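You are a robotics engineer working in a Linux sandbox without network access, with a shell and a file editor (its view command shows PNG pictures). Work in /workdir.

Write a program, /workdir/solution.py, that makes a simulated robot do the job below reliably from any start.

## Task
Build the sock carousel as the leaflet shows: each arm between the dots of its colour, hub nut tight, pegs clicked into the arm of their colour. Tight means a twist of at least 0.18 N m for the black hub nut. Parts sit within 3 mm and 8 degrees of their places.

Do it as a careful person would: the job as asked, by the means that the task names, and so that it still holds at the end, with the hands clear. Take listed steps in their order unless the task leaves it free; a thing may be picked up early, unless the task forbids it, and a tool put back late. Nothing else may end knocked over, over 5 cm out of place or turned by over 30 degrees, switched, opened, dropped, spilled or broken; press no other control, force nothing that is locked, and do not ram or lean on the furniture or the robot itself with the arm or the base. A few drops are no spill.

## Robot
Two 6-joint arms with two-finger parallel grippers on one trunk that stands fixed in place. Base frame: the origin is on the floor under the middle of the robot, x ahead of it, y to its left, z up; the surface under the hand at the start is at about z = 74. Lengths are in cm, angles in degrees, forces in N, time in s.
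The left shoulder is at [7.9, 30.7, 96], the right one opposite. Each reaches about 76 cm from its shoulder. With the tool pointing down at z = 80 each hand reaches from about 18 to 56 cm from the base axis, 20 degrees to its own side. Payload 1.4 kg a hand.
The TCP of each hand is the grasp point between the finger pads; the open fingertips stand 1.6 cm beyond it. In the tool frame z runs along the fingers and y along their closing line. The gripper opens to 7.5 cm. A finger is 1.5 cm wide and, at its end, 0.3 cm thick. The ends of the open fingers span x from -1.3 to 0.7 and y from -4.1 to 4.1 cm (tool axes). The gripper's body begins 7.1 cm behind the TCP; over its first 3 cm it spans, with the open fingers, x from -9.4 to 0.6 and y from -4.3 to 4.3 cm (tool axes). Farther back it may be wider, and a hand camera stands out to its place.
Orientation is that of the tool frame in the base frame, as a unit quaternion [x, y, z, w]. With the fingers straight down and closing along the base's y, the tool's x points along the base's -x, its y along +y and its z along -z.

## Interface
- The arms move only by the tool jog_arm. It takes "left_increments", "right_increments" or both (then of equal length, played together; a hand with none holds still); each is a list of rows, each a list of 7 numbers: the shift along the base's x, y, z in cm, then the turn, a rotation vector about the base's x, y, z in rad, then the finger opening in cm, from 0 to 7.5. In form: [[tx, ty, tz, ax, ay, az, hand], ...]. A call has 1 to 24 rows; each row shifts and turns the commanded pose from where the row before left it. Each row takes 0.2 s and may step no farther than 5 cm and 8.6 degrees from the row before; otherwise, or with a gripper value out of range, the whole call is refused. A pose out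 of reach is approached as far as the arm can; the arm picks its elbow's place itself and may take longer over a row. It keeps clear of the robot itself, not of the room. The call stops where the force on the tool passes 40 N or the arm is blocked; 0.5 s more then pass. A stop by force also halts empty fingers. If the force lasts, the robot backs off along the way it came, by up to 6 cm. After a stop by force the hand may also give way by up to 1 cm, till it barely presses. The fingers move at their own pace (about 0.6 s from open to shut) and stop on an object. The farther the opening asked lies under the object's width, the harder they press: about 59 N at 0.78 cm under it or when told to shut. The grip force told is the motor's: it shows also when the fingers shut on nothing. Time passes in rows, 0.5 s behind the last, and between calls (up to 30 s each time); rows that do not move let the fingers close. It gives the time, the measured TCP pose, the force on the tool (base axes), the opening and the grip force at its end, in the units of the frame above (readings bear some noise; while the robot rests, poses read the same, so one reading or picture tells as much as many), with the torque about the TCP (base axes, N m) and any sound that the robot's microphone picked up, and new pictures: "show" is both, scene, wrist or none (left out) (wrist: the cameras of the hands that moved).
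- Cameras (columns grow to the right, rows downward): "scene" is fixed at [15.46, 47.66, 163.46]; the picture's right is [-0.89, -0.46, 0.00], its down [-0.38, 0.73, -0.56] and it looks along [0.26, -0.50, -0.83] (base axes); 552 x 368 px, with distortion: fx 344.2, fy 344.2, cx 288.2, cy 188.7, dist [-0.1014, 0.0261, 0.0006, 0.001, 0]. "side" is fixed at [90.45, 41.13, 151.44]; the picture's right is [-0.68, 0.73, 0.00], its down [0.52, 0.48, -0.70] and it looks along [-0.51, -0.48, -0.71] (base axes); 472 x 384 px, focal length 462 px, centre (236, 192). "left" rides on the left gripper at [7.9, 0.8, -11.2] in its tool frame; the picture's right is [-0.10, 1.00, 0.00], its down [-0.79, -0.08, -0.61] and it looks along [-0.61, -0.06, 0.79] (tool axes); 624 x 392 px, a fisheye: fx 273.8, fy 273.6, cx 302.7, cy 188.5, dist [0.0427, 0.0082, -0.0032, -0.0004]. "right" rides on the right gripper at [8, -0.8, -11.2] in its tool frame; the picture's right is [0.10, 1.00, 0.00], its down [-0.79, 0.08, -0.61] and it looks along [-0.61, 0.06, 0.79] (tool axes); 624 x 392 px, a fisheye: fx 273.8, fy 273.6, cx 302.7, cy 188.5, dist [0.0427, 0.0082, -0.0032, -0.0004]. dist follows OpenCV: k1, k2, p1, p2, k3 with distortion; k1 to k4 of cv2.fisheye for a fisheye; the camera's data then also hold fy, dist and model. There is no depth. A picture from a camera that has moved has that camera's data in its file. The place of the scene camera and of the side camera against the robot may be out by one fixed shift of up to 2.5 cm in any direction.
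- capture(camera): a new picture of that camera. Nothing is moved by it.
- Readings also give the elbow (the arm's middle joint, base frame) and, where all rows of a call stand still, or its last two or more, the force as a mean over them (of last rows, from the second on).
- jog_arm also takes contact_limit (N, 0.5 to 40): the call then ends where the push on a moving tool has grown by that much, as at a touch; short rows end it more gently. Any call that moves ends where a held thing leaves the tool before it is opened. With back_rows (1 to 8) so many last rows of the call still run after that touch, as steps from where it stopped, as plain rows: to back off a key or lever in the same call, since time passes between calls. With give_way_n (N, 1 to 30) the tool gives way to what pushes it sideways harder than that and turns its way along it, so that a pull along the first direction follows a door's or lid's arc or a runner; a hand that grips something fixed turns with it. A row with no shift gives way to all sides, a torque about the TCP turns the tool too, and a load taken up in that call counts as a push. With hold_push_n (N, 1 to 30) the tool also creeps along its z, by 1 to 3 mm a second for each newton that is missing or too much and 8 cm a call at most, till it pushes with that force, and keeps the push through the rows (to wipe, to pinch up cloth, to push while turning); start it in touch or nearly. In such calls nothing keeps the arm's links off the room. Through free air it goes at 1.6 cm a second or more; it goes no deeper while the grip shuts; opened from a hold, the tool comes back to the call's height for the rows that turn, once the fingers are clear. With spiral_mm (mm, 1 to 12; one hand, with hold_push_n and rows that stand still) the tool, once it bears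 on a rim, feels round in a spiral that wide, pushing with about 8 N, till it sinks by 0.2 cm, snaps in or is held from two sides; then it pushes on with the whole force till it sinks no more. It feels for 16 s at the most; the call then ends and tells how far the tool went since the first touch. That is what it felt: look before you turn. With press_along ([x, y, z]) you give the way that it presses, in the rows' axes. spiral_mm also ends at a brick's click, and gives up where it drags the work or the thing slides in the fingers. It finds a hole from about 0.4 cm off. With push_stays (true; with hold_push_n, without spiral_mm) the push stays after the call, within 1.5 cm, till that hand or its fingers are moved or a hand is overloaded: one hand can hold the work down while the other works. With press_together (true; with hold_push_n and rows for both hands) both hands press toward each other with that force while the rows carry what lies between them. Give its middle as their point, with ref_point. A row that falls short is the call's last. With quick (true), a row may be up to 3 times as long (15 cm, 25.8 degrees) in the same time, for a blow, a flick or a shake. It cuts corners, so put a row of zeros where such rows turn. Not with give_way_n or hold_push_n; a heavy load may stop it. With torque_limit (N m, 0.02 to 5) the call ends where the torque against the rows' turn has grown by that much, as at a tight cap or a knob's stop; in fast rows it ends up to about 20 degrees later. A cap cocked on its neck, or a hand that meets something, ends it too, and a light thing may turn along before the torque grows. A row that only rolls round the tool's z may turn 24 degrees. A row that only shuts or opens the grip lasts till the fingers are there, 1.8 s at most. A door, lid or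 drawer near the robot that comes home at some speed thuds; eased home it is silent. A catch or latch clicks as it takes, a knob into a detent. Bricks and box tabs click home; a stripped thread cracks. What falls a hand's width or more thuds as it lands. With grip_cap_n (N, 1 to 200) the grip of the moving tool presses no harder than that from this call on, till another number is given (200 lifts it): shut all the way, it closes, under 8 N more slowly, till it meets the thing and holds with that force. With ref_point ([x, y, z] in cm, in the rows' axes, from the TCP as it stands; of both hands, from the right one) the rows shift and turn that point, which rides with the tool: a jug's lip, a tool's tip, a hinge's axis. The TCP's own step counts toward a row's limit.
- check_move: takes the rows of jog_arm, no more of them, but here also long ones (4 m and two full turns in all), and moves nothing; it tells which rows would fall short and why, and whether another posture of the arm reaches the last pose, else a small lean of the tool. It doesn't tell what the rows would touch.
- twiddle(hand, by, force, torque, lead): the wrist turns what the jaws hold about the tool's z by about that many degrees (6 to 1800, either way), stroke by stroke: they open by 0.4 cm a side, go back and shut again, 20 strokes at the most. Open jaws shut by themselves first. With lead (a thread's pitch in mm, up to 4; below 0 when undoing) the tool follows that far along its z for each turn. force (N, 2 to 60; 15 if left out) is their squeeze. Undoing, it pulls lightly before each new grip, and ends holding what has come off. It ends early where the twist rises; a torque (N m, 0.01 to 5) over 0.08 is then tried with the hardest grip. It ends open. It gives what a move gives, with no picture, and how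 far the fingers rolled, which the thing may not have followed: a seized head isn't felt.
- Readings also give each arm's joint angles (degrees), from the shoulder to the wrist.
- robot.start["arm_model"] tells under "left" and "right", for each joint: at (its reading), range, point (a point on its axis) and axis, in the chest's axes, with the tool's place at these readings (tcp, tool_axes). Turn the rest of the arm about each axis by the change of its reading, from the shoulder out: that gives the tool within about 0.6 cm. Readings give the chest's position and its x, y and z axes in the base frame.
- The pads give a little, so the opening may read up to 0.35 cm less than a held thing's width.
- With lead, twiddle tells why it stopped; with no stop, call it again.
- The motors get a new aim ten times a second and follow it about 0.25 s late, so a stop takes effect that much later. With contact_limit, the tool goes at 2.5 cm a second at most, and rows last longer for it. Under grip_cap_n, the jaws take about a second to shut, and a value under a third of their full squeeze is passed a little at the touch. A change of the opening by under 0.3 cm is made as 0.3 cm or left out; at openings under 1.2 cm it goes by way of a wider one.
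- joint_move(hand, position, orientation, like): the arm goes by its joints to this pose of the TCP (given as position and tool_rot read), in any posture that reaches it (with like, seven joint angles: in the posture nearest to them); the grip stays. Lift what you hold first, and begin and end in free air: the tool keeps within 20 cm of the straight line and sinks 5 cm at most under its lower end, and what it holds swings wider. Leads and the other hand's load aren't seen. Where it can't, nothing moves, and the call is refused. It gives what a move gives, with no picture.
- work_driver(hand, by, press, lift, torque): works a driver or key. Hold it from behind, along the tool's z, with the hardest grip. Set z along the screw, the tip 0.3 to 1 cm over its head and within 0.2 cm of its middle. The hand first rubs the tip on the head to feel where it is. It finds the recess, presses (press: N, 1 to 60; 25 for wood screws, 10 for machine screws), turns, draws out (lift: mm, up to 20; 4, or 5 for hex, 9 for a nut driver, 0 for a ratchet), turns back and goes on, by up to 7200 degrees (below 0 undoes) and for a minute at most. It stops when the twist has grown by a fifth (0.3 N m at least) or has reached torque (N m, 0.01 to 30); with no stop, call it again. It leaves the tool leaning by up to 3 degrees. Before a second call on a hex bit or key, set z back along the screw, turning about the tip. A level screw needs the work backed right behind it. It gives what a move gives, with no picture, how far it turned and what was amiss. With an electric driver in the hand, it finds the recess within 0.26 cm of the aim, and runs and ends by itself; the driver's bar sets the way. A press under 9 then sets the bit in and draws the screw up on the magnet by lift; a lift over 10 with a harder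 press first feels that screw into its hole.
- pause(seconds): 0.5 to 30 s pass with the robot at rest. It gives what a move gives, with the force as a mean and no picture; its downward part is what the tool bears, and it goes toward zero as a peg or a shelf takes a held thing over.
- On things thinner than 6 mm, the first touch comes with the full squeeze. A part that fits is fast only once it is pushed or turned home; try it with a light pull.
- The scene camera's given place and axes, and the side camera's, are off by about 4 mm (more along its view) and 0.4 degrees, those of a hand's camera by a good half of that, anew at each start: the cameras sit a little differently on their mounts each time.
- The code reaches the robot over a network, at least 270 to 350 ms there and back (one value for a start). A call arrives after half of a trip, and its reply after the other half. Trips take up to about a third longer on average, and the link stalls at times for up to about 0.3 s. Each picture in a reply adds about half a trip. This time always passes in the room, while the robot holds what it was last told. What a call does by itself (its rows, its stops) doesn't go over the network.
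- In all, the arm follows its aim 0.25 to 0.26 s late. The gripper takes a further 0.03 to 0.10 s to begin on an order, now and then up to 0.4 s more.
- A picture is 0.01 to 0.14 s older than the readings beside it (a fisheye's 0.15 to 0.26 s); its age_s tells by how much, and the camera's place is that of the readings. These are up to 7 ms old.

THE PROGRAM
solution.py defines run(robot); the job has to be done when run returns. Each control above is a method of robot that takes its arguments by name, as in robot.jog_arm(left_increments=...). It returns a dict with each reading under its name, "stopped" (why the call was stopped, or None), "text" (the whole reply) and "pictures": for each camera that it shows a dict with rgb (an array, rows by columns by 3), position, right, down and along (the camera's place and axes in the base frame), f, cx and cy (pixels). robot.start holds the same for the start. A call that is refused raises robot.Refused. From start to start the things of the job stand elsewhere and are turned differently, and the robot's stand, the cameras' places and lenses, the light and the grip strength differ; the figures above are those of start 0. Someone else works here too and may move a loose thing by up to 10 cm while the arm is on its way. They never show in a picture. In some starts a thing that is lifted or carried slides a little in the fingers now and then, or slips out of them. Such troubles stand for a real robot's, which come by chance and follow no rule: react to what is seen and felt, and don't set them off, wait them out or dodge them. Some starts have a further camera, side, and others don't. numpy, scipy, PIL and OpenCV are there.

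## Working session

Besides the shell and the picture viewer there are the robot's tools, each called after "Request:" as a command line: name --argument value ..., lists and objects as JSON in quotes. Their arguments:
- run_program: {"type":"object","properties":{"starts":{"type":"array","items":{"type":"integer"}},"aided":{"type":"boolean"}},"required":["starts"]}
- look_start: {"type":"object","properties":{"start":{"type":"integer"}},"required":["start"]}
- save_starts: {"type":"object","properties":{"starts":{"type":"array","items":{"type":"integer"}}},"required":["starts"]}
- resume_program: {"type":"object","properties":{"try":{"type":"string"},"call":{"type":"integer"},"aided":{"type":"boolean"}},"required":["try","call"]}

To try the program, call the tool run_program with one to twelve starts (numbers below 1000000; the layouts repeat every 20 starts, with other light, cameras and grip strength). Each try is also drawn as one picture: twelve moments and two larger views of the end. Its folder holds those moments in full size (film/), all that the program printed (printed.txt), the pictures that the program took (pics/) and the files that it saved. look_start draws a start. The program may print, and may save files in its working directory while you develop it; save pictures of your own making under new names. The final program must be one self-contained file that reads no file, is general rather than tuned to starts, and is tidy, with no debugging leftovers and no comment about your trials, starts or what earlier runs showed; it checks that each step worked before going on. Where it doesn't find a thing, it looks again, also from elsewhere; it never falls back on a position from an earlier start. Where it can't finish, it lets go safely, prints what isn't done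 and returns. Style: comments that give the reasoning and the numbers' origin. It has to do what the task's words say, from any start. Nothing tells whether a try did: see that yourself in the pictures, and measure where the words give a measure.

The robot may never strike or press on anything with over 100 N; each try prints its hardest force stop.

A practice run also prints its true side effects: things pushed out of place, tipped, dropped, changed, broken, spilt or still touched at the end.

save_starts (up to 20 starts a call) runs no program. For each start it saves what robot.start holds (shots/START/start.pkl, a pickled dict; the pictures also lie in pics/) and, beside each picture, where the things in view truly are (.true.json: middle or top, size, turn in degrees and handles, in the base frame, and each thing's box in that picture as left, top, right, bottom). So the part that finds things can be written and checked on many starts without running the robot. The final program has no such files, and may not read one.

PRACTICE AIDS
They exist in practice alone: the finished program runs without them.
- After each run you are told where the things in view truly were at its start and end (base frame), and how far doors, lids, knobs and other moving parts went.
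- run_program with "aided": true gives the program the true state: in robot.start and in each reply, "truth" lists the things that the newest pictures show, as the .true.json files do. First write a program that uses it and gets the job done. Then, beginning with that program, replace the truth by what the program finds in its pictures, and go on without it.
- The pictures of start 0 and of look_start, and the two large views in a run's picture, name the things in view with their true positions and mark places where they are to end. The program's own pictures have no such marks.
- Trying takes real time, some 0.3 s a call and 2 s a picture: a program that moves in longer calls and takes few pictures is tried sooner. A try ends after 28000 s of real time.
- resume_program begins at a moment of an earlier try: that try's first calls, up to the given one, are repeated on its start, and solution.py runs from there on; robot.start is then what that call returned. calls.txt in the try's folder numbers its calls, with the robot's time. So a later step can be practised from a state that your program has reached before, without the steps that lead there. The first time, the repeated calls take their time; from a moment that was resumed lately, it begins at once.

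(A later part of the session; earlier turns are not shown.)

```bash
cd /workdir/dev; cat src/p7.py; cat mk.sh; cat tail.py; cat x4.py
```

```text
    # -- fine moves

    def settle(self, hand, goal, marks, tolerance, watch):
        """Come down on goal(), again and again, till the marks (points on the tool) lie
        over their places within the tolerance. The goal follows what the pictures show."""
        def miss():
            return np.linalg.norm((carry(goal(), marks) - carry(hand.frame(), marks))[:, :2],
                                  axis=1).max()

        self.travel(hand, at(z=RUN_UP + 1) @ goal())
        watch(self.look(hand))
        descent = hand.reach(goal()) - hand.reach(at(z=RUN_UP) @ goal())
        # The first stroke may sag by half a centimetre, so it aims that much higher.
        way, bias = np.where(descent < -0.05, -1, 1), -0.5 / RUN_UP * descent
        for count in range(12):
            # A stroke scatters by most of a millimetre, so the bias is a running mean.
            bias = bias + hand.stroke(goal(), way, bias) / min(count + 1, 2.5)
            allowed = tolerance * (1 + 0.1 * count)
            if count == 0 or miss() < allowed:
                watch(self.look(hand))
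                if miss() < allowed:
                    return
        raise Trouble(f"the {hand} does not settle")

    def straddle(self, hand, part, grasp):
        """Bring the open fingers down on either side of a part."""
        kind, planned = KINDS[part.kind], part.frame()

        def watch(view):
            if view.support(part) < PROOF[part.kind] and part not in self.fitted:
                self.kit.forget(part)
                self.kit.find_parts(view)
            if part not in self.kit.known or np.linalg.norm((part.frame() - planned)[:, 3]) > 1:
                raise Trouble(f"the {part} is not where it was")

        def goal(height=kind.hover):
            return at(z=height) @ part.frame() @ grasp

        hand.opening = kind.opening
        self.settle(hand, goal, [(1, 0, 1), (-1, 0, 1)], 0.25, watch)
        hand.send(hand.descent(hand.frame()[2, 3] - goal(0)[2, 3]))

    def shut(self, hand, part, grasp):
        """Shut the fingers on a part. Gives its frame, now square and centred between them."""
        kind = KINDS[part.kind]
        hand.set_opening(0)
        if not kind.widths[0] < hand.width < kind.widths[1]:
            hand.let_go(kind.opening)
            raise Trouble(f"the {part} is not between the fingers")
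        pads = carry(grasp, PADS)
        pivot, closing = part.frame() @ at(*pads), hand.frame()[:3, 1]
        aside = (hand.frame() - pivot)[:3, 3] @ closing
        swing = np.degrees(np.cross(pivot[:3, :3] @ grasp[:3, 1], closing))
        return nudged(pivot, np.r_[aside * closing, swing]) @ at(*-pads)

    def pick(self, hand, part, grasp):
        kind, pads = KINDS[part.kind], carry(grasp, PADS)
        self.straddle(hand, part, grasp)
        centred = self.shut(hand, part, grasp)
        self.origin = part.local(), part.spread, part.parent
        # Seen while it still stands on its support, its height in the hand is known.
        part.put(centred, slack(*kind.gripped, pads))
        hand.held = part
        try:
            self.look(hand)
        finally:
            part.put(inverse(hand.frame()) @ part.frame(), slack(*kind.in_hand, pads), hand)
        hand.rise(3)

    def take(self, part, base, seats):
        """Get a part into a hand that can bring it to one of the seats on a base."""
        goals = [base.frame() @ seat for seat in seats]
        plan = self.plan(part, goals)
        if not plan:
            raise Trouble(f"no way to take the {part} to its place")
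        _, hand, grasp, goal = plan
        seat = inverse(base.frame()) @ goal
        if not hand.held:
            self.pick(hand, part, grasp)
        return hand, lambda: base.frame() @ seat

    def bring(self, hand, place, hover, tolerance):
        """Carry the held part to hover over place(). Gives the height that it got."""
        part = hand.held

        def watch(view):
            # Before things of its own colour, next to nothing of its outline can be judged.
            if view.count(part) > 12 and view.support(part) < 0.3:
                raise Trouble(f"the {part} is not seen in the fingers")

        def goal():
            return at(z=hover) @ place() @ inverse(part.local())

        self.settle(hand, goal, carry(part.local(), KINDS[part.kind].marks), tolerance, watch)
        return part.frame()[2, 3] - place()[2, 3]

    def release(self, hand, frame, spread, parent):
        """Leave the held part where it is expected, and rise clear of it."""
        part = hand.held
        kind = KINDS[part.kind]
        part.put(inverse(parent.frame()) @ frame if parent else frame, spread, parent)
        hand.let_go(kind.opening)
        hand.rise(kind.hover + 1.5)

    def put_back(self, hand):
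        local, spread, parent = self.origin
        frame = parent.frame() @ local if parent else local
        hand.send(hand.descent(self.bring(hand, lambda: frame, 1.6, 0.15) + 0.1))
        self.release(hand, frame, spread, parent)

    def set_down(self, hand):
        """Lower the held part onto whatever lies below it, and let go."""
        depth = next((down for down in np.arange(0, 30, 0.3) if self.clearance(
            [at(z=-down) @ hand.frame()], hand.balls()) < 0.1), 0)
        hand.send(hand.descent(depth))
        self.release(hand, hand.held.frame(), LOOSE, None)

    # -- the steps of the leaflet

    def arm_seats(self, arm):
        """The frames of an arm on its pins; it fits either way round."""
        return [turn(2, BEARINGS[arm.tint]) @ at((RIM_PIN + HUB_PIN) / 2, 0, RIM_TOP, yaw)
                for yaw in (0, 180)]

    def next_arm(self):
        """The easiest goes first, so one that is hemmed in waits for its neighbours."""
        kit = self.kit
        return min((arm for arm in kit.arms.values() if arm not in self.fitted),
                   key=lambda arm: self.cost(arm, kit.wheel.frame() @ self.arm_seats(arm)))

    def fit_arm(self, arm):
        wheel, marks = self.kit.wheel, KINDS["arm"].marks
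        arm.shape = arm_shape(arm.tint)
        hand, place = self.take(arm, wheel, self.arm_seats(arm))

        def lies_within(height):
            """Whether it is seen with both ends that low; on the pins' tips it is 0.8 up."""
            view = self.look(hand)
            ends = carry(inverse(place()) @ arm.frame(), marks)
            return ends[:, 2].max() < height and (hand.held or view.support(arm) > PROOF["arm"])

        for _ in range(3):
            hand.send(hand.descent(self.bring(hand, place, PIN_TOP - RIM_TOP + 0.5, 0.08) + 0.3))
            if lies_within(0.5):
                break
            hand.send(hand.wiggle())
            if lies_within(0.5):
                break
            hand.rise(3)
        else:
            raise Trouble(f"the {arm} does not go onto its pins")
        arm.shape = arm_shape(arm.tint, open_holes=False)
        self.release(hand, place(), slack((0.1, 0.1, 0.3), (2, 3, 1)), wheel)
        if not lies_within(0.3):
            arm.put(arm.frame(), PROPPED)
            raise Trouble(f"the {arm} does not lie on its pins")
        arm.put(arm.anchor, PINNED, wheel)
        self.fitted.append(arm)

    def fit_nut(self, nut):
        """Set the nut on the stud, where it sinks to the start of its thread."""
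        wheel = self.kit.wheel
        hand, place = self.take(nut, wheel, [at(z=NUT_START, yaw=yaw) for yaw in range(0, 360, 30)])
        for _ in range(4):
            hand.send(hand.descent(self.bring(hand, place, STUD_TOP - NUT_START + 0.5, 0.12) + 0.4))
            self.look(hand)
            if nut.frame()[2, 3] - place()[2, 3] < 0.4:
                break
            hand.rise(3)
        else:
            raise Trouble("the nut does not go onto the stud")
        self.fitted.append(nut)
        self.release(hand, wheel.frame() @ at(z=NUT_START), THREADED, wheel)

    def widest_arc(self):
        """The hand, the lean and the run of yaws that turn the nut farthest in one grip.
        At a lean of 15 the wrist stands on the nut's axis, so the arm moves least."""
        arcs = []
        for hand, lean in itertools.product(self.hands, (15, 20, 25, 30)):
            def reached(yaw):
                frame = self.kit.wheel.frame() @ KINDS["nut"].grasp(yaw, lean)
                ends = [hand.solve(at(z=z) @ frame) for z in (NUT_SEAT, NUT_START + 4.5)]
                return all(joints is not None and joints[2] > 36 for joints in ends)

            arcs += [(hand, lean, list(yaws)[1:-1])
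                     for good, yaws in itertools.groupby(range(180, -181, -5), reached) if good]
        arcs = [arc for arc in arcs if len(arc[2]) > 8]
        if not arcs:
            raise Trouble("no hand can turn the nut")
        return max(arcs, key=lambda arc: len(arc[2]) - arc[1] / 2)

    def tighten(self, nut):
        kind = KINDS["nut"]
        for _ in range(30):  # six turns in all
            hand, lean, yaws = self.widest_arc()
            grasp = kind.grasp(yaws[0], lean)
            self.straddle(hand, nut, grasp)
            try:
                self.wind(hand, self.shut(hand, nut, grasp), yaws[0] - yaws[-1])
            finally:
                hand.let_go(kind.opening)
                hand.rise(kind.hover + 1.5)
            if self.tight:
                self.look(hand)
                self.tight = nut.local()[2, 3] < NUT_SEAT + 0.3
                break
        if not self.tight:
            raise Trouble("the nut does not get tight on the arms")

    def wind(self, hand, frame, angle):
        """Turn the gripped nut clockwise by an angle, or till it is tight.

        The wheel lies loose, so the hand presses it onto the mat with 15 N, which holds
        about 0.6 N m. From the seat on, the twist grows by up to 0.04 N m a degree.
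        """
        nut, axis, start = self.kit.nut, at(*frame[:3, 3]), hand.frame()
        height, turned, twists = nut.local()[2, 3], 0, []
        while turned < angle and not self.tight:
            step = min(10 if height < NUT_SEAT + 0.25 else 45, angle - turned)
            stops = turned + np.linspace(0, step, 1 + math.ceil(step / 7.5))[1:]
            path = [hand.reach(axis @ at(z=-PITCH * stop / 360, yaw=-stop) @ inverse(axis) @ start)
                    for stop in stops]
            hand.follow(path, force=15)
            turned += step
            # The reading includes the joints' friction, as felt while the nut ran free.
            reading = hand.reply[hand.name + "_ft_torque"][2]
            if height > NUT_SEAT + 0.2 or not self.idling:
                self.idling.append(reading)
            twists.append(reading - np.median(self.idling))
            # A twist that stays somewhat lower means that the wheel is turning along.
            self.tight = twists[-1] > TIGHT or len(twists) > 3 and min(twists[-4:]) > 0.7 * TIGHT
        nut.put(at(z=max(height - PITCH * turned / 360, NUT_SEAT)), THREADED, self.kit.wheel)

    def sockets(self, colour, inner):
        """The frames of a latched peg on its arm. It swivels, so any yaw will do."""
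        arm = self.kit.arms[colour]
        outward = np.sign(arm.anchor[:3, 3] @ arm.anchor[:3, 0])
        return [at((-SOCKET if inner else SOCKET) * outward, 0, PEG_FOOT, yaw)
                for yaw in range(0, 360, 15)]

    def inner_pegs_due(self):
        return sum(peg in self.fitted for peg in self.kit.pegs) < len(BEARINGS)

    def next_peg(self):
        """The hardest goes first, while its neighbours leave room."""
        def cost(peg, inner):
            return self.cost(peg, self.kit.arms[peg.tint].frame() @ self.sockets(peg.tint, inner))

        choices = []
        for colour in BEARINGS:
            pegs = [peg for peg in self.kit.pegs if peg.tint == colour and peg not in self.fitted]
            if len(pegs) == 2:
                # Its twin has to reach the outer socket later.
                pairs = [(cost(a, True), cost(b, False), a) for a, b in (pegs, pegs[::-1])]
                choices.append(min(pairs, key=lambda pair: pair[0] + pair[1])[::2])
            elif pegs and not self.inner_pegs_due():
                choices.append((cost(pegs[0], False), pegs[0]))
        return max(choices, key=lambda choice: choice[0] % HOPELESS)[1]

    def fit_peg(self, peg):
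        arm, inner = self.kit.arms[peg.tint], self.inner_pegs_due()
        hand, place = self.take(peg, arm, self.sockets(peg.tint, inner))
        hand.snapped = False
        try:
            for _ in range(4):
                self.press(hand, self.bring(hand, place, COLLAR_TOP - PEG_FOOT + 0.6, 0.1))
                if hand.snapped:
                    break
                hand.relax()
                hand.rise(3)
            else:
                raise Trouble(f"the {peg} does not click")
        finally:
            # The jolt of the click can stop the arm; a latched peg must never be lifted.
            if hand.snapped:
                self.fitted.append(peg)
                self.release(hand, place(), UPRIGHT, arm)
        view = self.look(hand)
        if view.count(peg) > 12 and view.support(peg) < 0.3:
            self.fitted.remove(peg)
            self.kit.forget(peg)
            raise Trouble(f"the {peg} does not stand in its socket")

    def press(self, hand, height):
        """Lower a peg into its socket and push harder till it snaps, at 5 to 25 N."""
        hand.send(hand.descent(height))
        aimed, offset = hand.aimed_joints(), hand.push_offset(1, hand.joints)
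        force = 0
        while not hand.snapped and force < 34:
            hand.send([aimed + offset * (force + more) for more in (1, 2, 3, 4)])
            force += 4
        if force:
            hand.send([aimed + offset * less for less in np.linspace(force, 0, 5)[1:]])

    # -- the whole job

    def undone(self):
        kit = self.kit
        return [part for part in (*kit.arms.values(), kit.nut, *kit.pegs) if part not in self.fitted]

    def advance(self):
        """Do the step that is due. A part that is in hand already goes on."""
        undone = self.undone()
        if not self.surveyed:
            return self.survey()
        if self.kit.nut in self.fitted and not self.tight:
            return self.tighten(self.kit.nut)
        choose, fit = {"arm": (self.next_arm, self.fit_arm),
                       "nut": (lambda: self.kit.nut, self.fit_nut),
                       "peg": (self.next_peg, self.fit_peg)}[undone[0].kind]
        part = next((hand.held for hand in self.hands if hand.held), None) or choose()
        self.scout(part)
        return fit(part)

    def recover(self, trouble):
        """Bring the model back in line with what the hands hold and see."""
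        for hand in self.hands:
            if hand.held and hand.width < KINDS[hand.held.kind].widths[0] - 0.3:
                print(f"the {hand.held} has slipped out")
                hand.held.put(hand.held.frame(), LOOSE)
                self.kit.forget(hand.held)
                hand.held = None
        # A stop sets both arms' aims to where they are at that instant, which under load
        # can be 2 cm from where they come to rest.
        if any(hand.jolted for hand in self.hands):
            for hand in self.hands:
                if hand.jolted:
                    hand.rise(4)
                hand.reset_aim()
        if isinstance(trouble, Lost):
            self.locate(trouble.hand)

    def build(self):
        """Go through the steps. One that fails is tried afresh, every other time with a new grip."""
        troubles = []
        while self.undone() and len(troubles) < 10:
            try:
                if troubles:
                    self.recover(troubles[-1])
                for hand in self.hands:
                    if hand.held and len(troubles) % 2 == 0:
                        self.put_back(hand)
                self.advance()
                troubles = []
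            except Trouble as trouble:
                print(trouble)
                troubles.append(trouble)

    def finish(self):
        """Put down what is still held, and take the hands clear."""
        self.recover(None)
        for hand in self.hands:
            for action in (self.put_back, self.set_down, self.park):
                try:
                    if hand.held or action == self.park:
                        action(hand)
                except Trouble as trouble:
                    print(trouble)


def run(robot):
    builder = Builder(robot)
    builder.build()
    builder.finish()
    undone = [f"the {part} is not fitted" for part in builder.undone()]
    if not builder.tight:
        undone.append("the nut is not tight")
    print("Not done: " + ", ".join(undone) if undone else "The carousel is built.")
#!/bin/bash
# mk.sh [experiment.py [run call]] : builds the development solution
cd /workdir/dev
cat src/p[1-9].py > sol.py
cat sol.py tail.py $1 > soldev.py
cp soldev.py ../solution.py
if [ -n "$2" ]; then python - "$2" "$3" >> ../solution.py <<'P'
import pickle,sys,zlib,base64
L=pickle.load(open(f'/workdir/runs/{sys.argv[1]}/log.pkl','rb')); c=int(sys.argv[2])
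s=L['checks'][c] if L['checks'] and c in L['checks'] else L['last'] if c==L['calls'] else [l['state'] for l in L['log'] if l['call']==c][0]
print('STATE=',repr(base64.b64encode(zlib.compress(pickle.dumps((s,L['shift'] if L['shift'] is not None else __import__('numpy').eye(4),c)))).decode()))
P
fi
python -m py_compile ../solution.py


# ======================= development only =======================
import pickle, base64, zlib, time, traceback, re, functools
np.set_printoptions(precision=2, suppress=True, linewidth=200)
DEV = dict(log=[], calls=0, pics=0, truth=None, t=0, texts=[])
def _bodies(b):
    k = b.kit
    return [k.wheel, k.board, *k.racks, *k.arms.values(), *k.pegs, k.nut, *b.hands]
def snapshot(b):
    B = _bodies(b); ix = lambda x: None if x is None else B.index(x)
    skip = ('robot', 'shape', 'parent', 'held', 'reply')
    return dict(bodies=[({k: (v.copy() if hasattr(v, 'copy') else v) for k, v in x.__dict__.items() if k not in skip}, ix(x.parent), ix(getattr(x, 'held', None))) for x in B],
                known=[ix(x) for x in b.kit.known], fitted=[ix(x) for x in b.fitted],
                extra={k: (v.copy() if hasattr(v, 'copy') else v) for k, v in b.__dict__.items() if k not in ('robot', 'kit', 'hands', 'fitted') and isinstance(v, (np.ndarray, float, int, list))}, origin=b.origin and (b.origin[0], b.origin[1], ix(b.origin[2])))
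def restore(b, s):
    B = _bodies(b)
    for x, (d, p, h) in zip(B, s['bodies']):
        x.__dict__.update({k: (v.copy() if hasattr(v, 'copy') else v) for k, v in d.items()}); x.parent = None if p is None else B[p]
        if x.kind == 'arm' and x.parent is B[0]: x.shape = arm_shape(x.tint, False)
        if isinstance(x, Hand): x.held = None if h is None else B[h]
    b.kit.known = [B[i] for i in s['known']]; b.fitted = [B[i] for i in s['fitted']]; b.__dict__.update(s.get('extra', {}))
    if s.get('origin'): o = s['origin']; b.origin = o[0], o[1], None if o[2] is None else B[o[2]]
class _Spy:
    def __init__(s, r): s.r = r; s.Refused = r.Refused; s.start = r.start if len(r.start.get('pictures') or {}) > 2 else dict(r.start, pictures={h: r.capture(camera=h)['pictures'][h] for h in ('left', 'right')})
    def __getattr__(s, n):
        f = getattr(s.r, n)
        def g(**k):
            d = f(**k); DEV['calls'] += 1; DEV['t'] = d.get('time', DEV['t'])
            if d.get('truth'): DEV['truth'] = d['truth']
            x = [l for l in d['text'].split('\n') if l and not re.match(r'time:|(left|right)_(position|tool_rot|ft_force|ft_torque|grip_width|grip_force|joint angles|elbow):|chest |(right|left) joints allow|truth|(right|left)_mean force', l)]
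            x = [l for l in x if not l.startswith('stops so far')]
            if x and n != 'capture': P('  TEXT', x)
            if n == 'capture':
                DEV['pics'] += 1; p = dict(d['pictures'][k['camera']]); p['rgb'] = cv2.imencode('.png', p['rgb'])[1].tobytes()
                DEV['log'].append(dict(n=DEV['pics'], call=DEV['calls'], hand=k['camera'], pic=p, state=snapshot(DEV['b']), truth=d.get('truth'), where=[f.name for f in traceback.extract_stack()[:-1] if f.name not in ('w', 'picture')][-3:]))
            return d
        return g
def P(*a): DEV['texts'].append(f"[{DEV['calls']:4d} {DEV['t']:6.1f}] " + ' '.join(map(str, a)))
_print = print
def print(*a): P('PRINT', *a)
def hook(cls, name, before=None, after=None):
    f = getattr(cls, name, None)
    if f is None: return
    def w(s, *a, **k):
        if before: before(s, *a, **k)
        r = f(s, *a, **k)
        if after: after(r, s, *a, **k)
        return r
    setattr(cls, name, w)
def _truth(b, part):
    if part.kind == 'nut': return 'z %.2f' % (part.frame()[2, 3] - MAT)
    T = [t for t in DEV['log'][-1]['truth'] or [] if t['name'].startswith(part.tint + (' car' if part.kind == 'arm' else ' swi'))]
    if not T: return ''
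    F = DEV.get('shift', np.eye(4)) @ part.frame(); c = carry(F, [0, 0, .72 if part.kind == 'arm' else 3.6])
    t = min(T, key=lambda t: np.linalg.norm(np.array(t['centre']) - c))
    return f"true {t['centre']} yaw {t['yaw']} tilt {t['tilt']} est-true {c - t['centre']} {wrapped(2 * (heading(F) - t['yaw'])) / 2:.1f}"
def _after_look(v, b, hand, *a, **k):
    w = b.kit.wheel; s = ''
    part = hand.held or DEV.get('part')
    if part: s = f"{part} {v.confirmed.get(part)}/{v.expected.get(part)} off {part.spread @ part.offset} " + _truth(b, part)
    if part and part.kind == 'peg' and hand.held:
        f = carry(inverse(b.kit.arms[part.tint].frame()), part.frame()[:3, 3]); f[0] = abs(f[0]) - SOCKET
        if np.linalg.norm(f) < 4: s += f' foot {f - [0, 0, COLLAR_TOP]}'
    P(f"  look{DEV['pics']} {hand.name[0]} sup {v.support(*b.kit.known):.2f} corr {gap(DEV['before'], hand.frame())} wheel {w.frame()[:2, 3]} {heading(w.frame()):.1f} {v.confirmed.get(w)}/{v.expected.get(w)}", s)
def _check(b, *a, **k):
    DEV.setdefault('checks', {})[DEV['calls']] = snapshot(b); DEV['part'] = a[0] if a and isinstance(a[0], Body) else None; P('==== STEP', *map(str, a))
def _plan(b, hand, part, grasp):
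    DEV['part'] = part; P('  pick', hand.name, part, 'lean %.0f' % math.degrees(math.asin(np.clip(grasp[2, 0], -1, 1)) * -1), hand.solve(part.frame() @ grasp))
def _after_survey(r, b):
    k = b.kit; P('survey', [h.errors for h in b.hands], 'missing', [str(x) for x in _bodies(b)[:-2] if x not in k.known], 'known', len(k.known), 'board', k.board.frame()[:3, 3], heading(k.board.frame()))
    T = [(t, p) for l in DEV['log'] for t in l['truth'] or [] for p in k.pegs if p in k.known and t['name'].startswith(p.tint + ' swi')]
    D = [np.array(t['centre']) - carry(p.frame(), [0, 0, 3.6]) for t, p in T]; D = [d for d in D if np.linalg.norm(d) < 8]
    if D: 
        A = np.array([carry(p.frame(), [0, 0, 3.6]) for t, p in T]); B = np.array([t['centre'] for t, p in T]); m = np.linalg.norm(A - B, axis=1) < 8; A, B = A[m, :2] @ [1, 1j], B[m, :2] @ [1, 1j]
        r = ((B - B.mean()) * np.conj(A - A.mean())).sum(); r /= abs(r); t = B.mean() - r * A.mean(); DEV['shift'] = at(t.real, t.imag, 0, np.degrees(np.angle(r))); P('  shift', t, np.degrees(np.angle(r)), np.abs(r * A + t - B).mean())
hook(Builder, 'look', lambda b, h, *a, **k: DEV.update(before=h.frame()), _after_look)
hook(Builder, 'survey', None, _after_survey)
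hook(Builder, 'pick', _plan)
for _n in ('fit_arm', 'fit_peg', 'fit_nut', 'tighten'): hook(Builder, _n, _check)
hook(Builder, 'settle', None, lambda r, b, h, goal, *a, **k: P('  settled', gap(goal(), h.frame()), 'q', h.joints, 'lag', h.lag))
hook(Hand, 'stroke', None, lambda r, h, goal, *a: P('    stroke', gap(goal, h.frame())))
hook(Hand, 'set_opening', None, lambda r, h, o: P('  width', h.width))
hook(Builder, 'route', None, lambda r, b, h, s, g, *a: P('  route room %.1f rows %d top %.1f' % (r[0], len(r[1] or []), max([h.frame_at(j)[2, 3] for j in r[1] or []] + [0]))))
hook(Hand, 'follow', None, lambda r, h, p, force=0: force and P('    wind F%.0f' % force, h.reply[h.name + '_ft_force'], h.reply[h.name + '_ft_torque'], 'yaw %.0f' % heading(h.frame() @ DOWN)))
hook(Builder, 'press', lambda b, h, z: DEV.update(z0=h.frame(), c0=DEV['calls']), lambda r, b, h, z: P('  pressed', h.snapped, 'calls', DEV['calls'] - DEV['c0'], 'height %.2f' % z, gap(DEV['z0'], h.frame())))
hook(Kit, 'try_moves', lambda k, v, p, *a, **kw: DEV.update(l0=p.local(), n0=v.confirmed[p]), lambda r, k, v, p, *a, **kw: np.abs(gap(DEV['l0'], p.local()) / [1,1,1,10,10,10]).max() > 0.1 and P('  refit', p, p.parent, DEV['n0'], '->', v.confirmed[p], v.expected[p], gap(DEV['l0'], p.local())))
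hook(Hand, 'reset_aim', lambda h: P('  RESET', h.name))
hook(Builder, 'put_back', lambda b, h: P('  PUT BACK', h.held))
hook(Builder, 'locate', None, lambda r, b, h: P('  located', h.name, b.kit.wheel.frame()[:2, 3], heading(b.kit.wheel.frame()), 'unknown', [str(x) for x in _bodies(b)[:-2] if x not in b.kit.known]))
_init = Builder.__init__
def _new(s, r): _init(s, r); DEV['b'] = s
Builder.__init__ = _new
_run = run
def dump(): pickle.dump(dict(log=DEV['log'], checks=DEV.get('checks'), shift=DEV.get('shift'), last=snapshot(DEV['b']), calls=DEV['calls']), open('log.pkl', 'wb'))
def run(robot):
    try:
        if 'EXPERIMENT' in globals():
            b = Builder(_Spy(robot))
            if 'STATE' in globals():
                s, DEV['shift'], DEV['calls'] = pickle.loads(zlib.decompress(base64.b64decode(STATE))); restore(b, s)
            EXPERIMENT(b)
        else: _run(_Spy(robot))
    except Exception: print(traceback.format_exc())
    finally:
        dump(); P('cpu', time.process_time(), 'pics', DEV['pics'])
        open('log.txt', 'w').write('\n'.join(DEV['texts']) + '\n')
def EXPERIMENT(b):
    hand=b.hands[0]; peg=hand.held; arm=b.kit.arms[peg.tint]; b.surveyed=b.tight=True
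    b.look(hand)
    try: b.press(hand,peg.frame()[2,3]-(arm.frame()[2,3]+PEG_FOOT))
    except Trouble as t: P(t); b.recover(t)
    peg.put(peg.local()@at(0.35),peg.spread,hand)
    for i in range(3):
        b.put_back(hand); P('back'); b.look(hand)
        b.take(peg,arm,b.sockets(peg.tint,True))
    for i in range(2): b.advance()
    b.finish()
```

```bash
cd /workdir; ls runs | tail -15; grep -n "does not lie" -B40 -A30 runs/031_start112/log.txt | cut -c1-220
```

```text
028_start111
029_start105
030_start105
031_start112
031_start113
031_start114
031_start115
031_start116
031_start117
031_start118
031_start119
031_start125
031_start136
031_start147
031_start162
67-[  72  173.1]   look27 r sup 0.98 corr [ 0.04 -0.28  0.   -0.38 -0.21 -0.34] wheel [40.41 -7.43] 0.3 0/0 blue arm 70/70 off [0. 0. 0. 0. 0. 0.] 
68-[  72  173.1]   settled [-0.05 -0.11  0.38 -0.46  0.17 -0.31] q [ -6.56  26.14 118.04  38.39  -5.46 -85.67] lag [0.45 0.65 0.64 0.01 0.85 0.65]
69-[  74  177.8]   width 1.3
70-[  75  177.8]   look28 r sup 0.98 corr [ 0.02  0.03  0.03 -0.07 -0.09  0.11] wheel [40.41 -7.43] 0.3 0/0 blue arm 44/44 off [0. 0. 0. 0. 0. 0.] 
71-[  76  180.2]   route room 2.2 rows 17 top 84.4
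72-[  78  185.0]   look29 r sup 0.94 corr [ 0.15 -0.26 -0.22 -0.7   0.03 -0.17] wheel [40.44 -7.39] 0.4 159/165 blue arm 41/44 off [0. 0. 0. 0. 0. 0.] 
73-[  79  189.4]     stroke [-0.12 -0.01  0.47 -0.08 -0.03  0.21]
74-[  80  189.4]   look30 r sup 0.93 corr [ 0.05 -0.03 -0.   -0.13 -0.06  0.01] wheel [40.45 -7.4 ] 0.4 152/158 blue arm 42/44 off [0. 0. 0. 0. 0. 0.] 
75-[  81  193.9]     stroke [ 0.05  0.03 -0.09 -0.19  0.02 -0.23]
76-[  82  193.9]   look31 r sup 0.92 corr [ 0.03 -0.01  0.   -0.01 -0.11 -0.01] wheel [40.46 -7.39] 0.4 150/157 blue arm 39/44 off [0. 0. 0. 0. 0. 0.] 
77-[  83  198.3]     stroke [ 0.06 -0.1   0.03  0.02  0.   -0.04]
78-[  84  202.0]     stroke [-0.03 -0.07  0.02  0.04  0.12  0.21]
79-[  85  202.0]   look32 r sup 0.93 corr [-0.    0.02 -0.01  0.01  0.08  0.05] wheel [40.45 -7.38] 0.4 150/156 blue arm 40/44 off [0. 0. 0. 0. 0. 0.] 
80-[  85  202.0]   settled [-0.03 -0.06  0.01 -0.02  0.27  0.27] q [ 41.83  37.32  98.37  44.83  -4.28 -72.84] lag [ 0.37  1.37  0.81 -0.98  0.98  0.65]
81-[  87  205.0]   look33 r sup 0.96 corr [ 0.03 -0.04  0.01 -0.07  0.   -0.01] wheel [40.45 -7.4 ] 0.4 131/133 blue arm 37/44 off [0. 0. 0. 0. 0. 0.] 
82-[  89  208.3]   width 2.8
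83-[  91  210.2]   look34 r sup 0.93 corr [-0.16  0.16 -0.08  0.06  0.03  0.25] wheel [40.45 -7.4 ] 0.4 151/157 blue arm 59/61 off [-0.01  0.02 -0.05 -0.38 -0.1   0.13] 
84-[  91  210.2] ==== STEP purple arm
85-[  91  210.2]   pick left purple arm lean 5 [-27.93  23.15 128.77  24.25  -4.26 -58.87]
86-[  91  210.2]   route room 14.7 rows 27 top 96.6
87-[  93  218.9]   route room 14.7 rows 31 top 95.8
88-[  96  228.3]   look35 l sup 0.95 corr [ 0.11  0.1   0.14 -0.24 -0.31  0.26] wheel [40.36 -7.3 ] 0.0 51/58 purple arm 76/81 off [0. 0. 0. 0. 0. 0.] 
89-[  97  232.7]     stroke [-0.31  0.14  0.36  0.23  0.67 -0.01]
90-[  98  232.7]   look36 l sup 0.96 corr [-0.02 -0.21 -0.01 -0.34  0.14 -0.49] wheel [40.39 -7.33] 0.3 39/45 purple arm 68/70 off [0. 0. 0. 0. 0. 0.] 
91-[  99  237.1]     stroke [-0.02 -0.07 -0.03  0.07  0.18 -0.18]
92-[ 100  237.1]   look37 l sup 0.95 corr [ 0.   -0.01  0.03 -0.1  -0.2   0.05] wheel [40.39 -7.33] 0.3 36/41 purple arm 79/81 off [0. 0. 0. 0. 0. 0.] 
93-[ 100  237.1]   settled [ 0.   -0.06  0.   -0.04 -0.02 -0.12] q [-28.04  20.45 127.63  28.71  -3.86 -59.02] lag [ 0.42  1.2   0.75 -1.36  0.97  0.69]
94-[ 102  241.7]   width 1.3
95-[ 103  241.7]   look38 l sup 0.94 corr [-0.01 -0.   -0.05  0.21  0.04  0.03] wheel [40.39 -7.33] 0.3 35/41 purple arm 40/42 off [0. 0. 0. 0. 0. 0.] 
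96-[ 104  244.1]   route room 3.3 rows 17 top 85.3
97-[ 106  248.9]   look39 l sup 0.93 corr [ 0.34  0.38 -0.21  1.14 -0.24  0.38] wheel [40.44 -7.37] 0.2 126/127 purple arm 42/47 off [0. 0. 0. 0. 0. 0.] 
98-[ 107  253.4]     stroke [-0.04  0.05  0.57 -0.05  0.43 -0.26]
99-[ 108  253.4]   look40 l sup 0.89 corr [-0.29 -0.16 -0.01 -0.22  0.04 -0.49] wheel [40.43 -7.34] 0.2 113/117 purple arm 42/47 off [0. 0. 0. 0. 0. 0.] 
100-[ 109  257.9]     stroke [-0.04  0.18 -0.07  0.16  0.15  0.24]
101-[ 110  261.6]     stroke [-0.02  0.03  0.11 -0.   -0.14 -0.01]
102-[ 111  261.6]   look41 l sup 0.88 corr [ 0.04 -0.01  0.01 -0.06  0.16  0.03] wheel [40.43 -7.36] 0.2 117/123 purple arm 38/46 off [0. 0. 0. 0. 0. 0.] 
103-[ 111  261.6]   settled [0.02 0.03 0.11 0.11 0.08 0.07] q [-60.32  53.03  68.39  56.38  -5.32 -85.83] lag [ 0.27  1.53  0.81 -1.35  1.27  0.97]
104-[ 113  264.5]   look42 l sup 0.86 corr [ 0.01 -0.    0.02  0.11 -0.04  0.03] wheel [40.43 -7.34] 0.2 111/117 purple arm 34/46 off [0. 0. 0. 0. 0. 0.] 
105-[ 115  267.8]   width 2.8
106-[ 117  269.6]   look43 l sup 0.93 corr [ 0.06  0.01 -0.23 -0.   -0.15  0.09] wheel [40.43 -7.33] 0.2 128/133 purple arm 55/57 off [-0.14  0.02  0.06  1.13 -3.13  0.16] 
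107:[ 117  269.6] PRINT the purple arm does not lie on its pins
108-[ 117  269.6] ==== STEP purple arm
109-[ 117  269.6]   pick right purple arm lean 5 [ 35.37  30.54 114.01  29.85   1.11  -7.18]
110-[ 117  269.6]   route room 13.1 rows 40 top 97.4
111-[ 120  283.4]   route room 14.9 rows 23 top 96.2
112-[ 123  290.2]   look44 r sup 0.91 corr [0.   0.1  0.14 0.3  0.03 0.08] wheel [40.46 -7.36] 0.3 147/153 purple arm 62/70 off [-0.01 -0.01  0.01 -0.48  0.1  -0.01] 
113-[ 124  294.5]     stroke [-0.1   0.02  0.39 -0.1   0.35 -0.04]
114-[ 125  294.5]   look45 r sup 0.92 corr [ 0.15 -0.12 -0.02 -0.09 -0.11 -0.44] wheel [40.46 -7.36] 0.3 138/144 purple arm 73/81 off [-0.15 -0.01 -0.02 -0.62 -0.18 -0.05] 
115-[ 125  294.5]   settled [ 0.06 -0.13  0.41  0.55  0.87 -0.37] q [ 35.9   31.22 107.29  39.98  -0.23  -7.41] lag [ 0.45  0.75  0.61 -0.07  0.85  0.65]
116-[ 127  299.2]   width 1.28
117-[ 128  299.2]   look46 r sup 0.89 corr [-0.   -0.03  0.    0.11  0.12  0.03] wheel [40.49 -7.42] 0.5 118/120 purple arm 35/44 off [-0.    0.    0.   -0.01  0.01  0.  ] 
118-[ 129  301.7]   route room 2.1 rows 7 top 82.8
119-[ 131  304.3]   look47 r sup 0.94 corr [-0.19  0.18 -0.05 -0.21  0.06  0.35] wheel [40.37 -7.49] 0.4 155/160 purple arm 41/44 off [0. 0. 0. 0. 0. 0.] 
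120-[ 132  308.8]     stroke [-0.12 -0.09  0.48 -0.34  0.08  0.18]
121-[ 133  308.8]   look48 r sup 0.92 corr [ 0.19 -0.14  0.03  0.15 -0.15 -0.33] wheel [40.38 -7.49] 0.4 140/147 purple arm 41/44 off [0. 0. 0. 0. 0. 0.] 
122-[ 134  313.2]     stroke [ 0.01  0.12  0.06 -0.1   0.1  -0.17]
123-[ 135  316.8]     stroke [ 0.12 -0.04 -0.03 -0.01  0.12 -0.06]
124-[ 136  320.4]     stroke [-0.1  -0.06 -0.2   0.14  0.04 -0.05]
125-[ 137  324.1]     stroke [-0.1  -0.02 -0.04  0.04  0.02 -0.28]
126-[ 138  327.8]     stroke [-0.01  0.01  0.11  0.1   0.15  0.06]
127-[ 139  327.8]   look49 r sup 0.90 corr [ 0.01  0.01  0.01  0.03 -0.05  0.01] wheel [40.37 -7.48] 0.4 138/143 purple arm 39/44 off [0. 0. 0. 0. 0. 0.] 
128-[ 139  327.8]   settled [ 0.01 -0.    0.11  0.16  0.1   0.1 ] q [ 35.63  31.29 108.54  38.52   0.46  -6.92] lag [ 0.36  1.26  0.82 -1.14  1.01  0.79]
129-[ 141  330.9]   look50 r sup 0.88 corr [-0.02 -0.02  0.01 -0.07  0.12 -0.05] wheel [40.37 -7.46] 0.4 118/119 purple arm 34/44 off [0. 0. 0. 0. 0. 0.] 
130-[ 143  334.3]   width 2.78
131-[ 145  336.1]   look51 r sup 0.93 corr [-0.14  0.17 -0.03 -0.03  0.04  0.48] wheel [40.37 -7.47] 0.4 139/143 purple arm 48/50 off [ 0.03  0.02  0.06 -0.57  0.47  0.09] 
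132-[ 145  336.1] ==== STEP yellow arm
133-[ 145  336.1]   pick right yellow arm lean 10 [ -3.61  20.01 133.85  25.73  -9.06 -74.36]
134-[ 145  336.1]   route room 3.6 rows 21 top 82.6
135-[ 148  344.2]   look52 r sup 0.95 corr [ 0.07  0.17  0.14  0.66 -0.22 -0.01] wheel [40.37 -7.47] 0.4 21/21 yellow arm 69/70 off [0. 0. 0. 0. 0. 0.] 
136-[ 149  348.6]     stroke [-0.31  0.05  0.34 -0.05  0.45  0.07]
137-[ 150  348.6]   look53 r sup 0.77 corr [ 0.03 -0.26 -0.07 -0.41 -0.44 -0.37] wheel [40.37 -7.47] 0.4 15/15 yellow arm 0/70 off [0. 0. 0. 0. 0. 0.] 
```

```bash
cd /workdir/dev; ./mk.sh x4.py 028_start105 504; ls ../runs/030_start105; head -30 ../runs/030_start105/log.txt | cut -c1-200
```

```text
calls.txt
film
film.png
log.pkl
log.txt
pics
printed.txt
solution.py
[ 505    0.0]   look1 r sup 0.92 corr [ 0.01  0.01  0.1   0.13 -0.12 -0.12] wheel [50.14  4.16] 0.1 86/90 green peg 18/18 off [0. 0. 0. 0. 0. 0.]  foot [-0.07 -0.09  0.55]
[ 514 1156.3]   TEXT ['stops so far: 1', 'stopped in row 4 (right hand): the arm was blocked; the commanded pose is now the measured one']
[ 514 1156.3] the right hand was stopped: stopped in row 4 (right hand): the arm was blocked; the commanded pose is now the measured one
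[ 515 1158.1]   TEXT ['stops so far: 1']
[ 516 1159.2]   TEXT ['stops so far: 1']
[ 516 1159.2]   PUT BACK green peg
[ 516 1159.2]   route room 2.4 rows 19 top 90.4
[ 517 1164.6]   TEXT ['stops so far: 1']
[ 518 1164.6]   look2 r sup 0.92 corr [-0.16  0.46  0.12  0.66 -0.13  0.92] wheel [50.18  4.18] 0.1 53/59 green peg 19/22 off [0. 0. 0. 0. 0. 0.] 
[ 519 1169.0]   TEXT ['stops so far: 1']
[ 519 1169.0]     stroke [-0.15  0.04  0.56  0.09  0.43  0.05]
[ 520 1169.0]   look3 r sup 0.91 corr [ 0.11 -0.36  0.11 -0.15 -0.08 -0.55] wheel [50.13  4.2 ] 0.3 44/58 green peg 11/13 off [0. 0. 0. 0. 0. 0.] 
[ 521 1173.3]   TEXT ['stops so far: 1']
[ 521 1173.3]     stroke [ 0.03  0.1   0.03 -0.17  0.02 -0.01]
[ 522 1173.3]   look4 r sup 0.93 corr [-0.04 -0.01 -0.02  0.06  0.09  0.04] wheel [50.12  4.18] 0.3 53/62 green peg 4/4 off [0. 0. 0. 0. 0. 0.] 
[ 522 1173.3]   settled [-0.    0.1   0.01 -0.11  0.12  0.03] q [ 17.2   42.23  88.61   8.32 -10.55 -12.89] lag [ 0.43  1.5   1.11 -1.71  0.67  0.76]
[ 523 1176.0]   TEXT ['stops so far: 1']
[ 524 1177.0]   TEXT ['stops so far: 1']
[ 525 1178.5]   TEXT ['stops so far: 1']
[ 525 1178.5]   width 3.0
[ 526 1180.5]   TEXT ['stops so far: 1']
[ 526 1180.5] back
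[ 527 1180.5]   look5 r sup 0.92 corr [-0.02  0.1  -0.34  0.12  0.28  0.17] wheel [50.17  4.18] 0.2 48/58 
[ 527 1180.5]   pick right green peg lean 35 [ 16.9   46.8   81.7   14.43 -11.05 -14.66]
[ 527 1180.5]   route room 4.4 rows 7 top 88.2
[ 528 1184.0]   TEXT ['stops so far: 1']
[ 529 1184.0]   look6 r sup 0.96 corr [ 0.1   0.09  0.23  0.   -0.29  0.05] wheel [50.23  4.13] -0.1 47/49 green peg 44/44 off [-0.02  0.01  0.   -0.17 -0.37 -0.16] 
[ 530 1188.3]   TEXT ['stops so far: 1']
[ 530 1188.3]     stroke [-0.24  0.18  0.59  0.14  0.31  0.3 ]
[ 531 1188.3]   look7 r sup 0.94 corr [ 0.   -0.18  0.11 -0.18 -0.04 -0.28] wheel [50.21  4.18] 0.1 48/57 green peg 37/37 off [-0.02  0.01  0.   -0.31 -0.3  -1.88] 
```

Request:
resume_program --try "028_start105" --call 504

```text
start 105: the program ran to its end; ended at 1389 s after 126 calls; force stops 0; side effects: none; picture: runs/032_start105/film.png
truly, at the start (base frame, cm): red carousel arm middle [37.5, -21.0, 75.6], turned -90.0 degrees; orange carousel arm middle [37.5, 29.0, 75.6], turned -90.0 degrees; yellow carousel arm middle [42.5, -21.0, 75.6], turned -90.0 degrees; green carousel arm middle [47.5, 29.0, 75.6], turned -90.0 degrees; blue carousel arm middle [47.5, -21.0, 75.6], turned -90.0 degrees; purple carousel arm middle [42.5, 29.0, 75.6], turned -90.0 degrees; red swivel peg middle [60.0, 24.5, 78.7], turned 0.0 degrees; red swivel peg middle [54.0, -26.9, 78.7], turned 0.0 degrees; orange swivel peg middle [54.0, 29.7, 78.7], turned 0.0 degrees; orange swivel peg middle [54.0, -16.5, 78.7], turned 0.0 degrees; yellow swivel peg middle [60.0, -26.9, 78.7], turned 0.0 degrees; yellow swivel peg middle [60.0, 29.7, 78.7], turned 0.0 degrees; green swivel peg middle [60.0, -16.5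, 78.7], turned 0.0 degrees; green swivel peg middle [54.0, 34.9, 78.7], turned 0.0 degrees; blue swivel peg middle [54.0, -21.7, 78.7], turned 0.0 degrees; blue swivel peg middle [54.0, 24.5, 78.7], turned 0.0 degrees
truly, at the end (base frame, cm): red carousel arm middle [50.5, -4.2, 76.4], turned -90.0 degrees; orange carousel arm middle [57.4, -0.3, 76.4], turned -30.0 degrees; yellow carousel arm middle [57.3, 7.7, 76.4], turned -150.0 degrees; green carousel arm middle [50.5, 11.7, 76.4], turned -90.0 degrees; blue carousel arm middle [43.7, 7.6, 76.4], turned 150.0 degrees; purple carousel arm middle [43.6, -0.2, 76.4], turned 30.0 degrees; red swivel peg middle [60.0, 24.5, 78.7], turned 0.0 degrees; red swivel peg middle [54.0, -26.9, 78.7], turned 0.0 degrees; orange swivel peg middle [55.2, 1.0, 79.8], turned -30.0 degrees; orange swivel peg middle [54.0, -16.5, 78.7], turned 0.0 degrees; yellow swivel peg middle [55.1, 6.4, 79.8], turned 30.0 degrees; yellow swivel peg middle [60.0, 29.7, 78.7], turned 0.0 degrees; green swivel peg middle [50.5, 9.2, 79.8], turned 45.0 degrees; green swivel peg middle [54.0, 34.9, 78.7], turned 0.0 degrees; blue swivel peg middle [54.0, -21.7, 78.7], turned 0.0 degrees; blue swivel peg middle [54.0, 24.5, 78.7], turned 0.0 degrees
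```

```bash
cd /workdir; grep -n -v "stroke\|route\|stops so far" runs/032_start105/log.txt | cut -c1-200 | head -60
```

```text
1:[ 505    0.0]   look1 r sup 0.92 corr [ 0.01  0.01  0.1   0.13 -0.12 -0.13] wheel [50.13  4.16] 0.1 86/90 green peg 18/18 off [0. 0. 0. 0. 0. 0.]  foot [-0.07 -0.09  0.55]
2:[ 514 1156.0]   TEXT ['stopped in row 4 (right hand): the arm was blocked; the commanded pose is now the measured one']
3:[ 514 1156.0] the right hand was stopped: stopped in row 4 (right hand): the arm was blocked; the commanded pose is now the measured one
4:[ 515 1157.8]   RESET right
5:[ 516 1158.9]   RESET left
6:[ 517 1160.0]   PUT BACK green peg
8:[ 519 1165.0]   look2 r sup 0.92 corr [-0.15  0.48  0.15  0.7  -0.15  1.03] wheel [50.16  4.17] 0.1 52/59 green peg 18/22 off [0. 0. 0. 0. 0. 0.] 
10:[ 521 1169.3]   look3 r sup 0.92 corr [ 0.05 -0.4   0.06 -0.15 -0.18 -0.51] wheel [50.07  4.14] 0.4 52/60 green peg 11/13 off [0. 0. 0. 0. 0. 0.] 
13:[ 524 1177.2]   look4 r sup 0.94 corr [ 0.03 -0.   -0.    0.01  0.18 -0.13] wheel [50.09  4.18] 0.4 53/62 green peg 4/4 off [0. 0. 0. 0. 0. 0.] 
14:[ 524 1177.2]   settled [-0.07 -0.07 -0.01  0.07  0.1  -0.29] q [ 17.02  41.97  89.14   8.03 -10.45 -13.12] lag [ 0.31  1.34  1.39 -1.97  0.92  0.79]
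15:[ 527 1182.4]   width 3.0
16:[ 528 1184.5] back
17:[ 529 1184.5]   look5 r sup 0.93 corr [-0.08  0.1  -0.3   0.06  0.26  0.31] wheel [50.16  4.2 ] 0.2 50/57 
18:[ 529 1184.5]   pick right green peg lean 35 [ 16.46  46.66  82.11  13.83  -9.52 -13.09]
20:[ 531 1187.7]   look6 r sup 0.95 corr [ 0.04  0.23  0.2  -0.11 -0.34 -0.12] wheel [50.2   4.14] 0.0 47/53 green peg 43/44 off [-0.02 -0.01  0.    0.12 -0.39  0.06] 
22:[ 533 1191.9]   look7 r sup 0.95 corr [ 0.08 -0.33  0.08  0.05  0.09 -0.36] wheel [50.2   4.19] 0.1 49/57 green peg 37/37 off [-0.01 -0.01  0.   -0.13 -0.11 -1.74] 
24:[ 535 1196.1]   look8 r sup 0.95 corr [ 0.02 -0.02  0.01  0.01 -0.03  0.13] wheel [50.2   4.16] 0.1 49/56 green peg 30/32 off [ 0.   -0.01  0.    0.16  0.05 -0.03] 
25:[ 535 1196.1]   settled [ 0.04  0.12 -0.06 -0.14 -0.17 -1.36] q [ 16.82  43.87  78.33  20.96 -10.33 -14.59] lag [ 0.36  1.87  0.55 -1.39  1.    1.04]
26:[ 537 1201.5]   width 1.1
27:[ 538 1201.5]   look9 r sup 0.92 corr [-0.02 -0.03  0.03 -0.04  0.03  0.07] wheel [50.14  4.15] 0.3 55/62 green peg 4/4 off [0. 0. 0. 0. 0. 0.] 
28:[ 539 1204.0]   PUT BACK green peg
30:[ 541 1206.7]   look10 r sup 0.95 corr [-0.14  0.38 -0.32 -0.07  0.16  0.23] wheel [50.2   4.17] 0.0 54/60 green peg 19/24 off [0. 0. 0. 0. 0. 0.] 
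32:[ 543 1211.0]   look11 r sup 0.92 corr [ 0.15 -0.32  0.31  0.03 -0.28 -0.32] wheel [50.17  4.2 ] 0.1 47/58 green peg 12/18 off [0. 0. 0. 0. 0. 0.] 
35:[ 546 1219.0]   look12 r sup 0.93 corr [-0.01  0.02 -0.02 -0.04  0.04  0.03] wheel [50.16  4.19] 0.2 50/58 green peg 11/12 off [0. 0. 0. 0. 0. 0.] 
36:[ 546 1219.0]   settled [-0.04  0.09  0.26 -0.11  0.02 -0.06] q [ 16.44  45.19  80.75  16.88  -8.96 -13.3 ] lag [ 0.32  1.58  0.76 -1.46  0.73  0.81]
37:[ 549 1224.4]   width 3.0
38:[ 550 1226.5] back
39:[ 551 1226.5]   look13 r sup 0.95 corr [-0.08  0.02 -0.34  0.12  0.47  0.07] wheel [50.2   4.15] 0.1 52/58 green peg 37/39 off [-0.    0.02  0.   -0.36  0.02 -1.88] 
40:[ 551 1226.5]   pick right green peg lean 35 [ 16.84  47.02  81.22  14.83 -10.88 -14.93]
42:[ 553 1229.8]   look14 r sup 0.94 corr [ 0.02 -0.03 -0.    0.13 -0.17  0.23] wheel [50.2   4.13] 0.1 50/57 green peg 42/42 off [-0.01  0.02  0.   -0.29 -0.09 -0.16] 
44:[ 555 1234.1]   look15 r sup 0.96 corr [ 0.13 -0.06  0.31 -0.09 -0.22 -0.39] wheel [50.2   4.15] 0.1 50/55 green peg 36/36 off [-0.01  0.02  0.   -0.25 -0.19 -0.19] 
45:[ 555 1234.1]   settled [-0.01 -0.03  1.01 -0.21  0.09 -0.56] q [ 16.81  42.7   77.76  22.68 -10.12 -13.67] lag [ 0.45  1.01  0.41 -0.12  0.85  0.65]
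46:[ 557 1240.4]   width 1.12
47:[ 558 1240.4]   look16 r sup 0.93 corr [-0.1   0.02  0.06 -0.1   0.03  0.09] wheel [50.13  4.16] 0.3 53/62 green peg 4/4 off [0. 0. 0. 0. 0. 0.] 
48:[ 559 1243.0]   PUT BACK green peg
50:[ 561 1245.6]   look17 r sup 0.96 corr [-0.04  0.02 -0.34  0.02  0.14 -0.03] wheel [50.18  4.18] 0.1 56/61 green peg 21/22 off [0. 0. 0. 0. 0. 0.] 
52:[ 563 1249.8]   look18 r sup 0.94 corr [ 0.07 -0.02  0.31 -0.02 -0.19  0.  ] wheel [50.17  4.17] 0.1 51/59 green peg 14/14 off [0. 0. 0. 0. 0. 0.] 
54:[ 565 1254.1]   look19 r sup 0.93 corr [ 0.02 -0.02  0.01 -0.08  0.08 -0.04] wheel [50.15  4.17] 0.3 50/59 green peg 6/6 off [0. 0. 0. 0. 0. 0.] 
56:[ 567 1258.6]   look20 r sup 0.93 corr [-0.02  0.03 -0.03 -0.04 -0.16 -0.01] wheel [50.15  4.17] 0.2 51/59 green peg 6/6 off [0. 0. 0. 0. 0. 0.] 
57:[ 567 1258.6]   settled [ 0.05 -0.13  0.    0.03  0.19 -0.16] q [ 16.5   45.37  81.12  16.7   -9.36 -13.26] lag [ 0.23  1.78  0.57 -1.33  0.86  0.9 ]
58:[ 570 1264.0]   width 3.0
59:[ 571 1266.0] back
60:[ 572 1266.0]   look21 r sup 0.96 corr [-0.06  0.18 -0.29  0.15  0.36  0.32] wheel [50.2  4.2] 0.1 53/57 green peg 29/34 off [-0.01 -0.02  0.    0.33 -0.18  0.16] 
61:[ 572 1266.0]   pick right green peg lean 35 [ 16.29  46.24  82.97  13.15  -9.2  -13.1 ]
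63:[ 574 1269.3]   look22 r sup 0.94 corr [-0.03  0.05  0.04 -0.06 -0.04 -0.1 ] wheel [50.21  4.21] -0.0 54/59 green peg 36/40 off [-0.01 -0.02  0.    0.4  -0.22  0.25] 
65:[ 576 1273.5]   look23 r sup 0.95 corr [ 0.11 -0.22  0.27  0.1  -0.29 -0.21] wheel [50.19  4.22] 0.1 50/57 green peg 37/38 off [ 0.01 -0.03  0.    0.15  0.11 -1.69] 
67:[ 578 1277.9]   look24 r sup 0.93 corr [ 0.01 -0.02 -0.03 -0.09 -0.03 -0.02] wheel [50.19  4.17] 0.1 47/57 green peg 25/32 off [ 0.01 -0.02  0.    0.43  0.21  0.15] 
68:[ 578 1277.9]   settled [-0.1   0.15  0.03 -0.3  -0.27 -1.82] q [ 16.88  43.45  78.8   20.95 -10.47 -14.97] lag [ 0.41  1.53  0.94 -1.47  0.87  0.71]
69:[ 580 1283.7]   width 1.12
70:[ 581 1283.7]   look25 r sup 0.91 corr [-0.02  0.    0.04  0.01  0.13  0.12] wheel [50.14  4.17] 0.3 54/62 green peg 4/4 off [0. 0. 0. 0. 0. 0.] 
71:[ 582 1286.1] ==== STEP green peg
73:[ 584 1291.6]   look26 r sup 0.90 corr [-0.01 -0.02 -0.28 -0.59 -0.25 -0.44] wheel [50.2   4.25] -0.1 97/102 green peg 15/22 off [0. 0. 0. 0. 0. 0.] 
75:[ 586 1296.0]   look27 r sup 0.90 corr [ 0.04 -0.01  0.04  0.06  0.01  0.12] wheel [50.21  4.27] -0.1 94/98 green peg 15/20 off [0. 0. 0. 0. 0. 0.]  foot [0.   0.31 1.17]
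78:[ 589 1303.9]   look28 r sup 0.91 corr [-0.01  0.06  0.01 -0.01  0.03 -0.07] wheel [50.22  4.3 ] -0.1 94/98 green peg 16/18 off [0. 0. 0. 0. 0. 0.]  foot [0.04 0.06 0.7 ]
79:[ 589 1303.9]   settled [-0.05 -0.03  0.11 -0.08  0.02 -0.15] q [41.88 52.4  65.2  23.92  2.57  3.24] lag [ 0.36  1.64  0.86 -1.43  0.75  1.  ]
80:[ 594 1313.2]   TEXT ['heard: snap']
81:[ 595 1314.8]   pressed True calls 6 height 1.70 [ 0.04  0.18 -1.67  0.51 -0.53  0.4 ]
82:[ 597 1317.2]   width 3.0
83:[ 599 1319.3]   look29 r sup 0.90 corr [-0.17  0.07 -0.31 -0.07  0.3   0.23] wheel [50.25  4.3 ] -0.2 100/105 green peg 35/38 off [-0.    0.    0.   -0.55 -0.3  -2.84] 
84:[ 599 1319.3] ==== STEP orange peg
```

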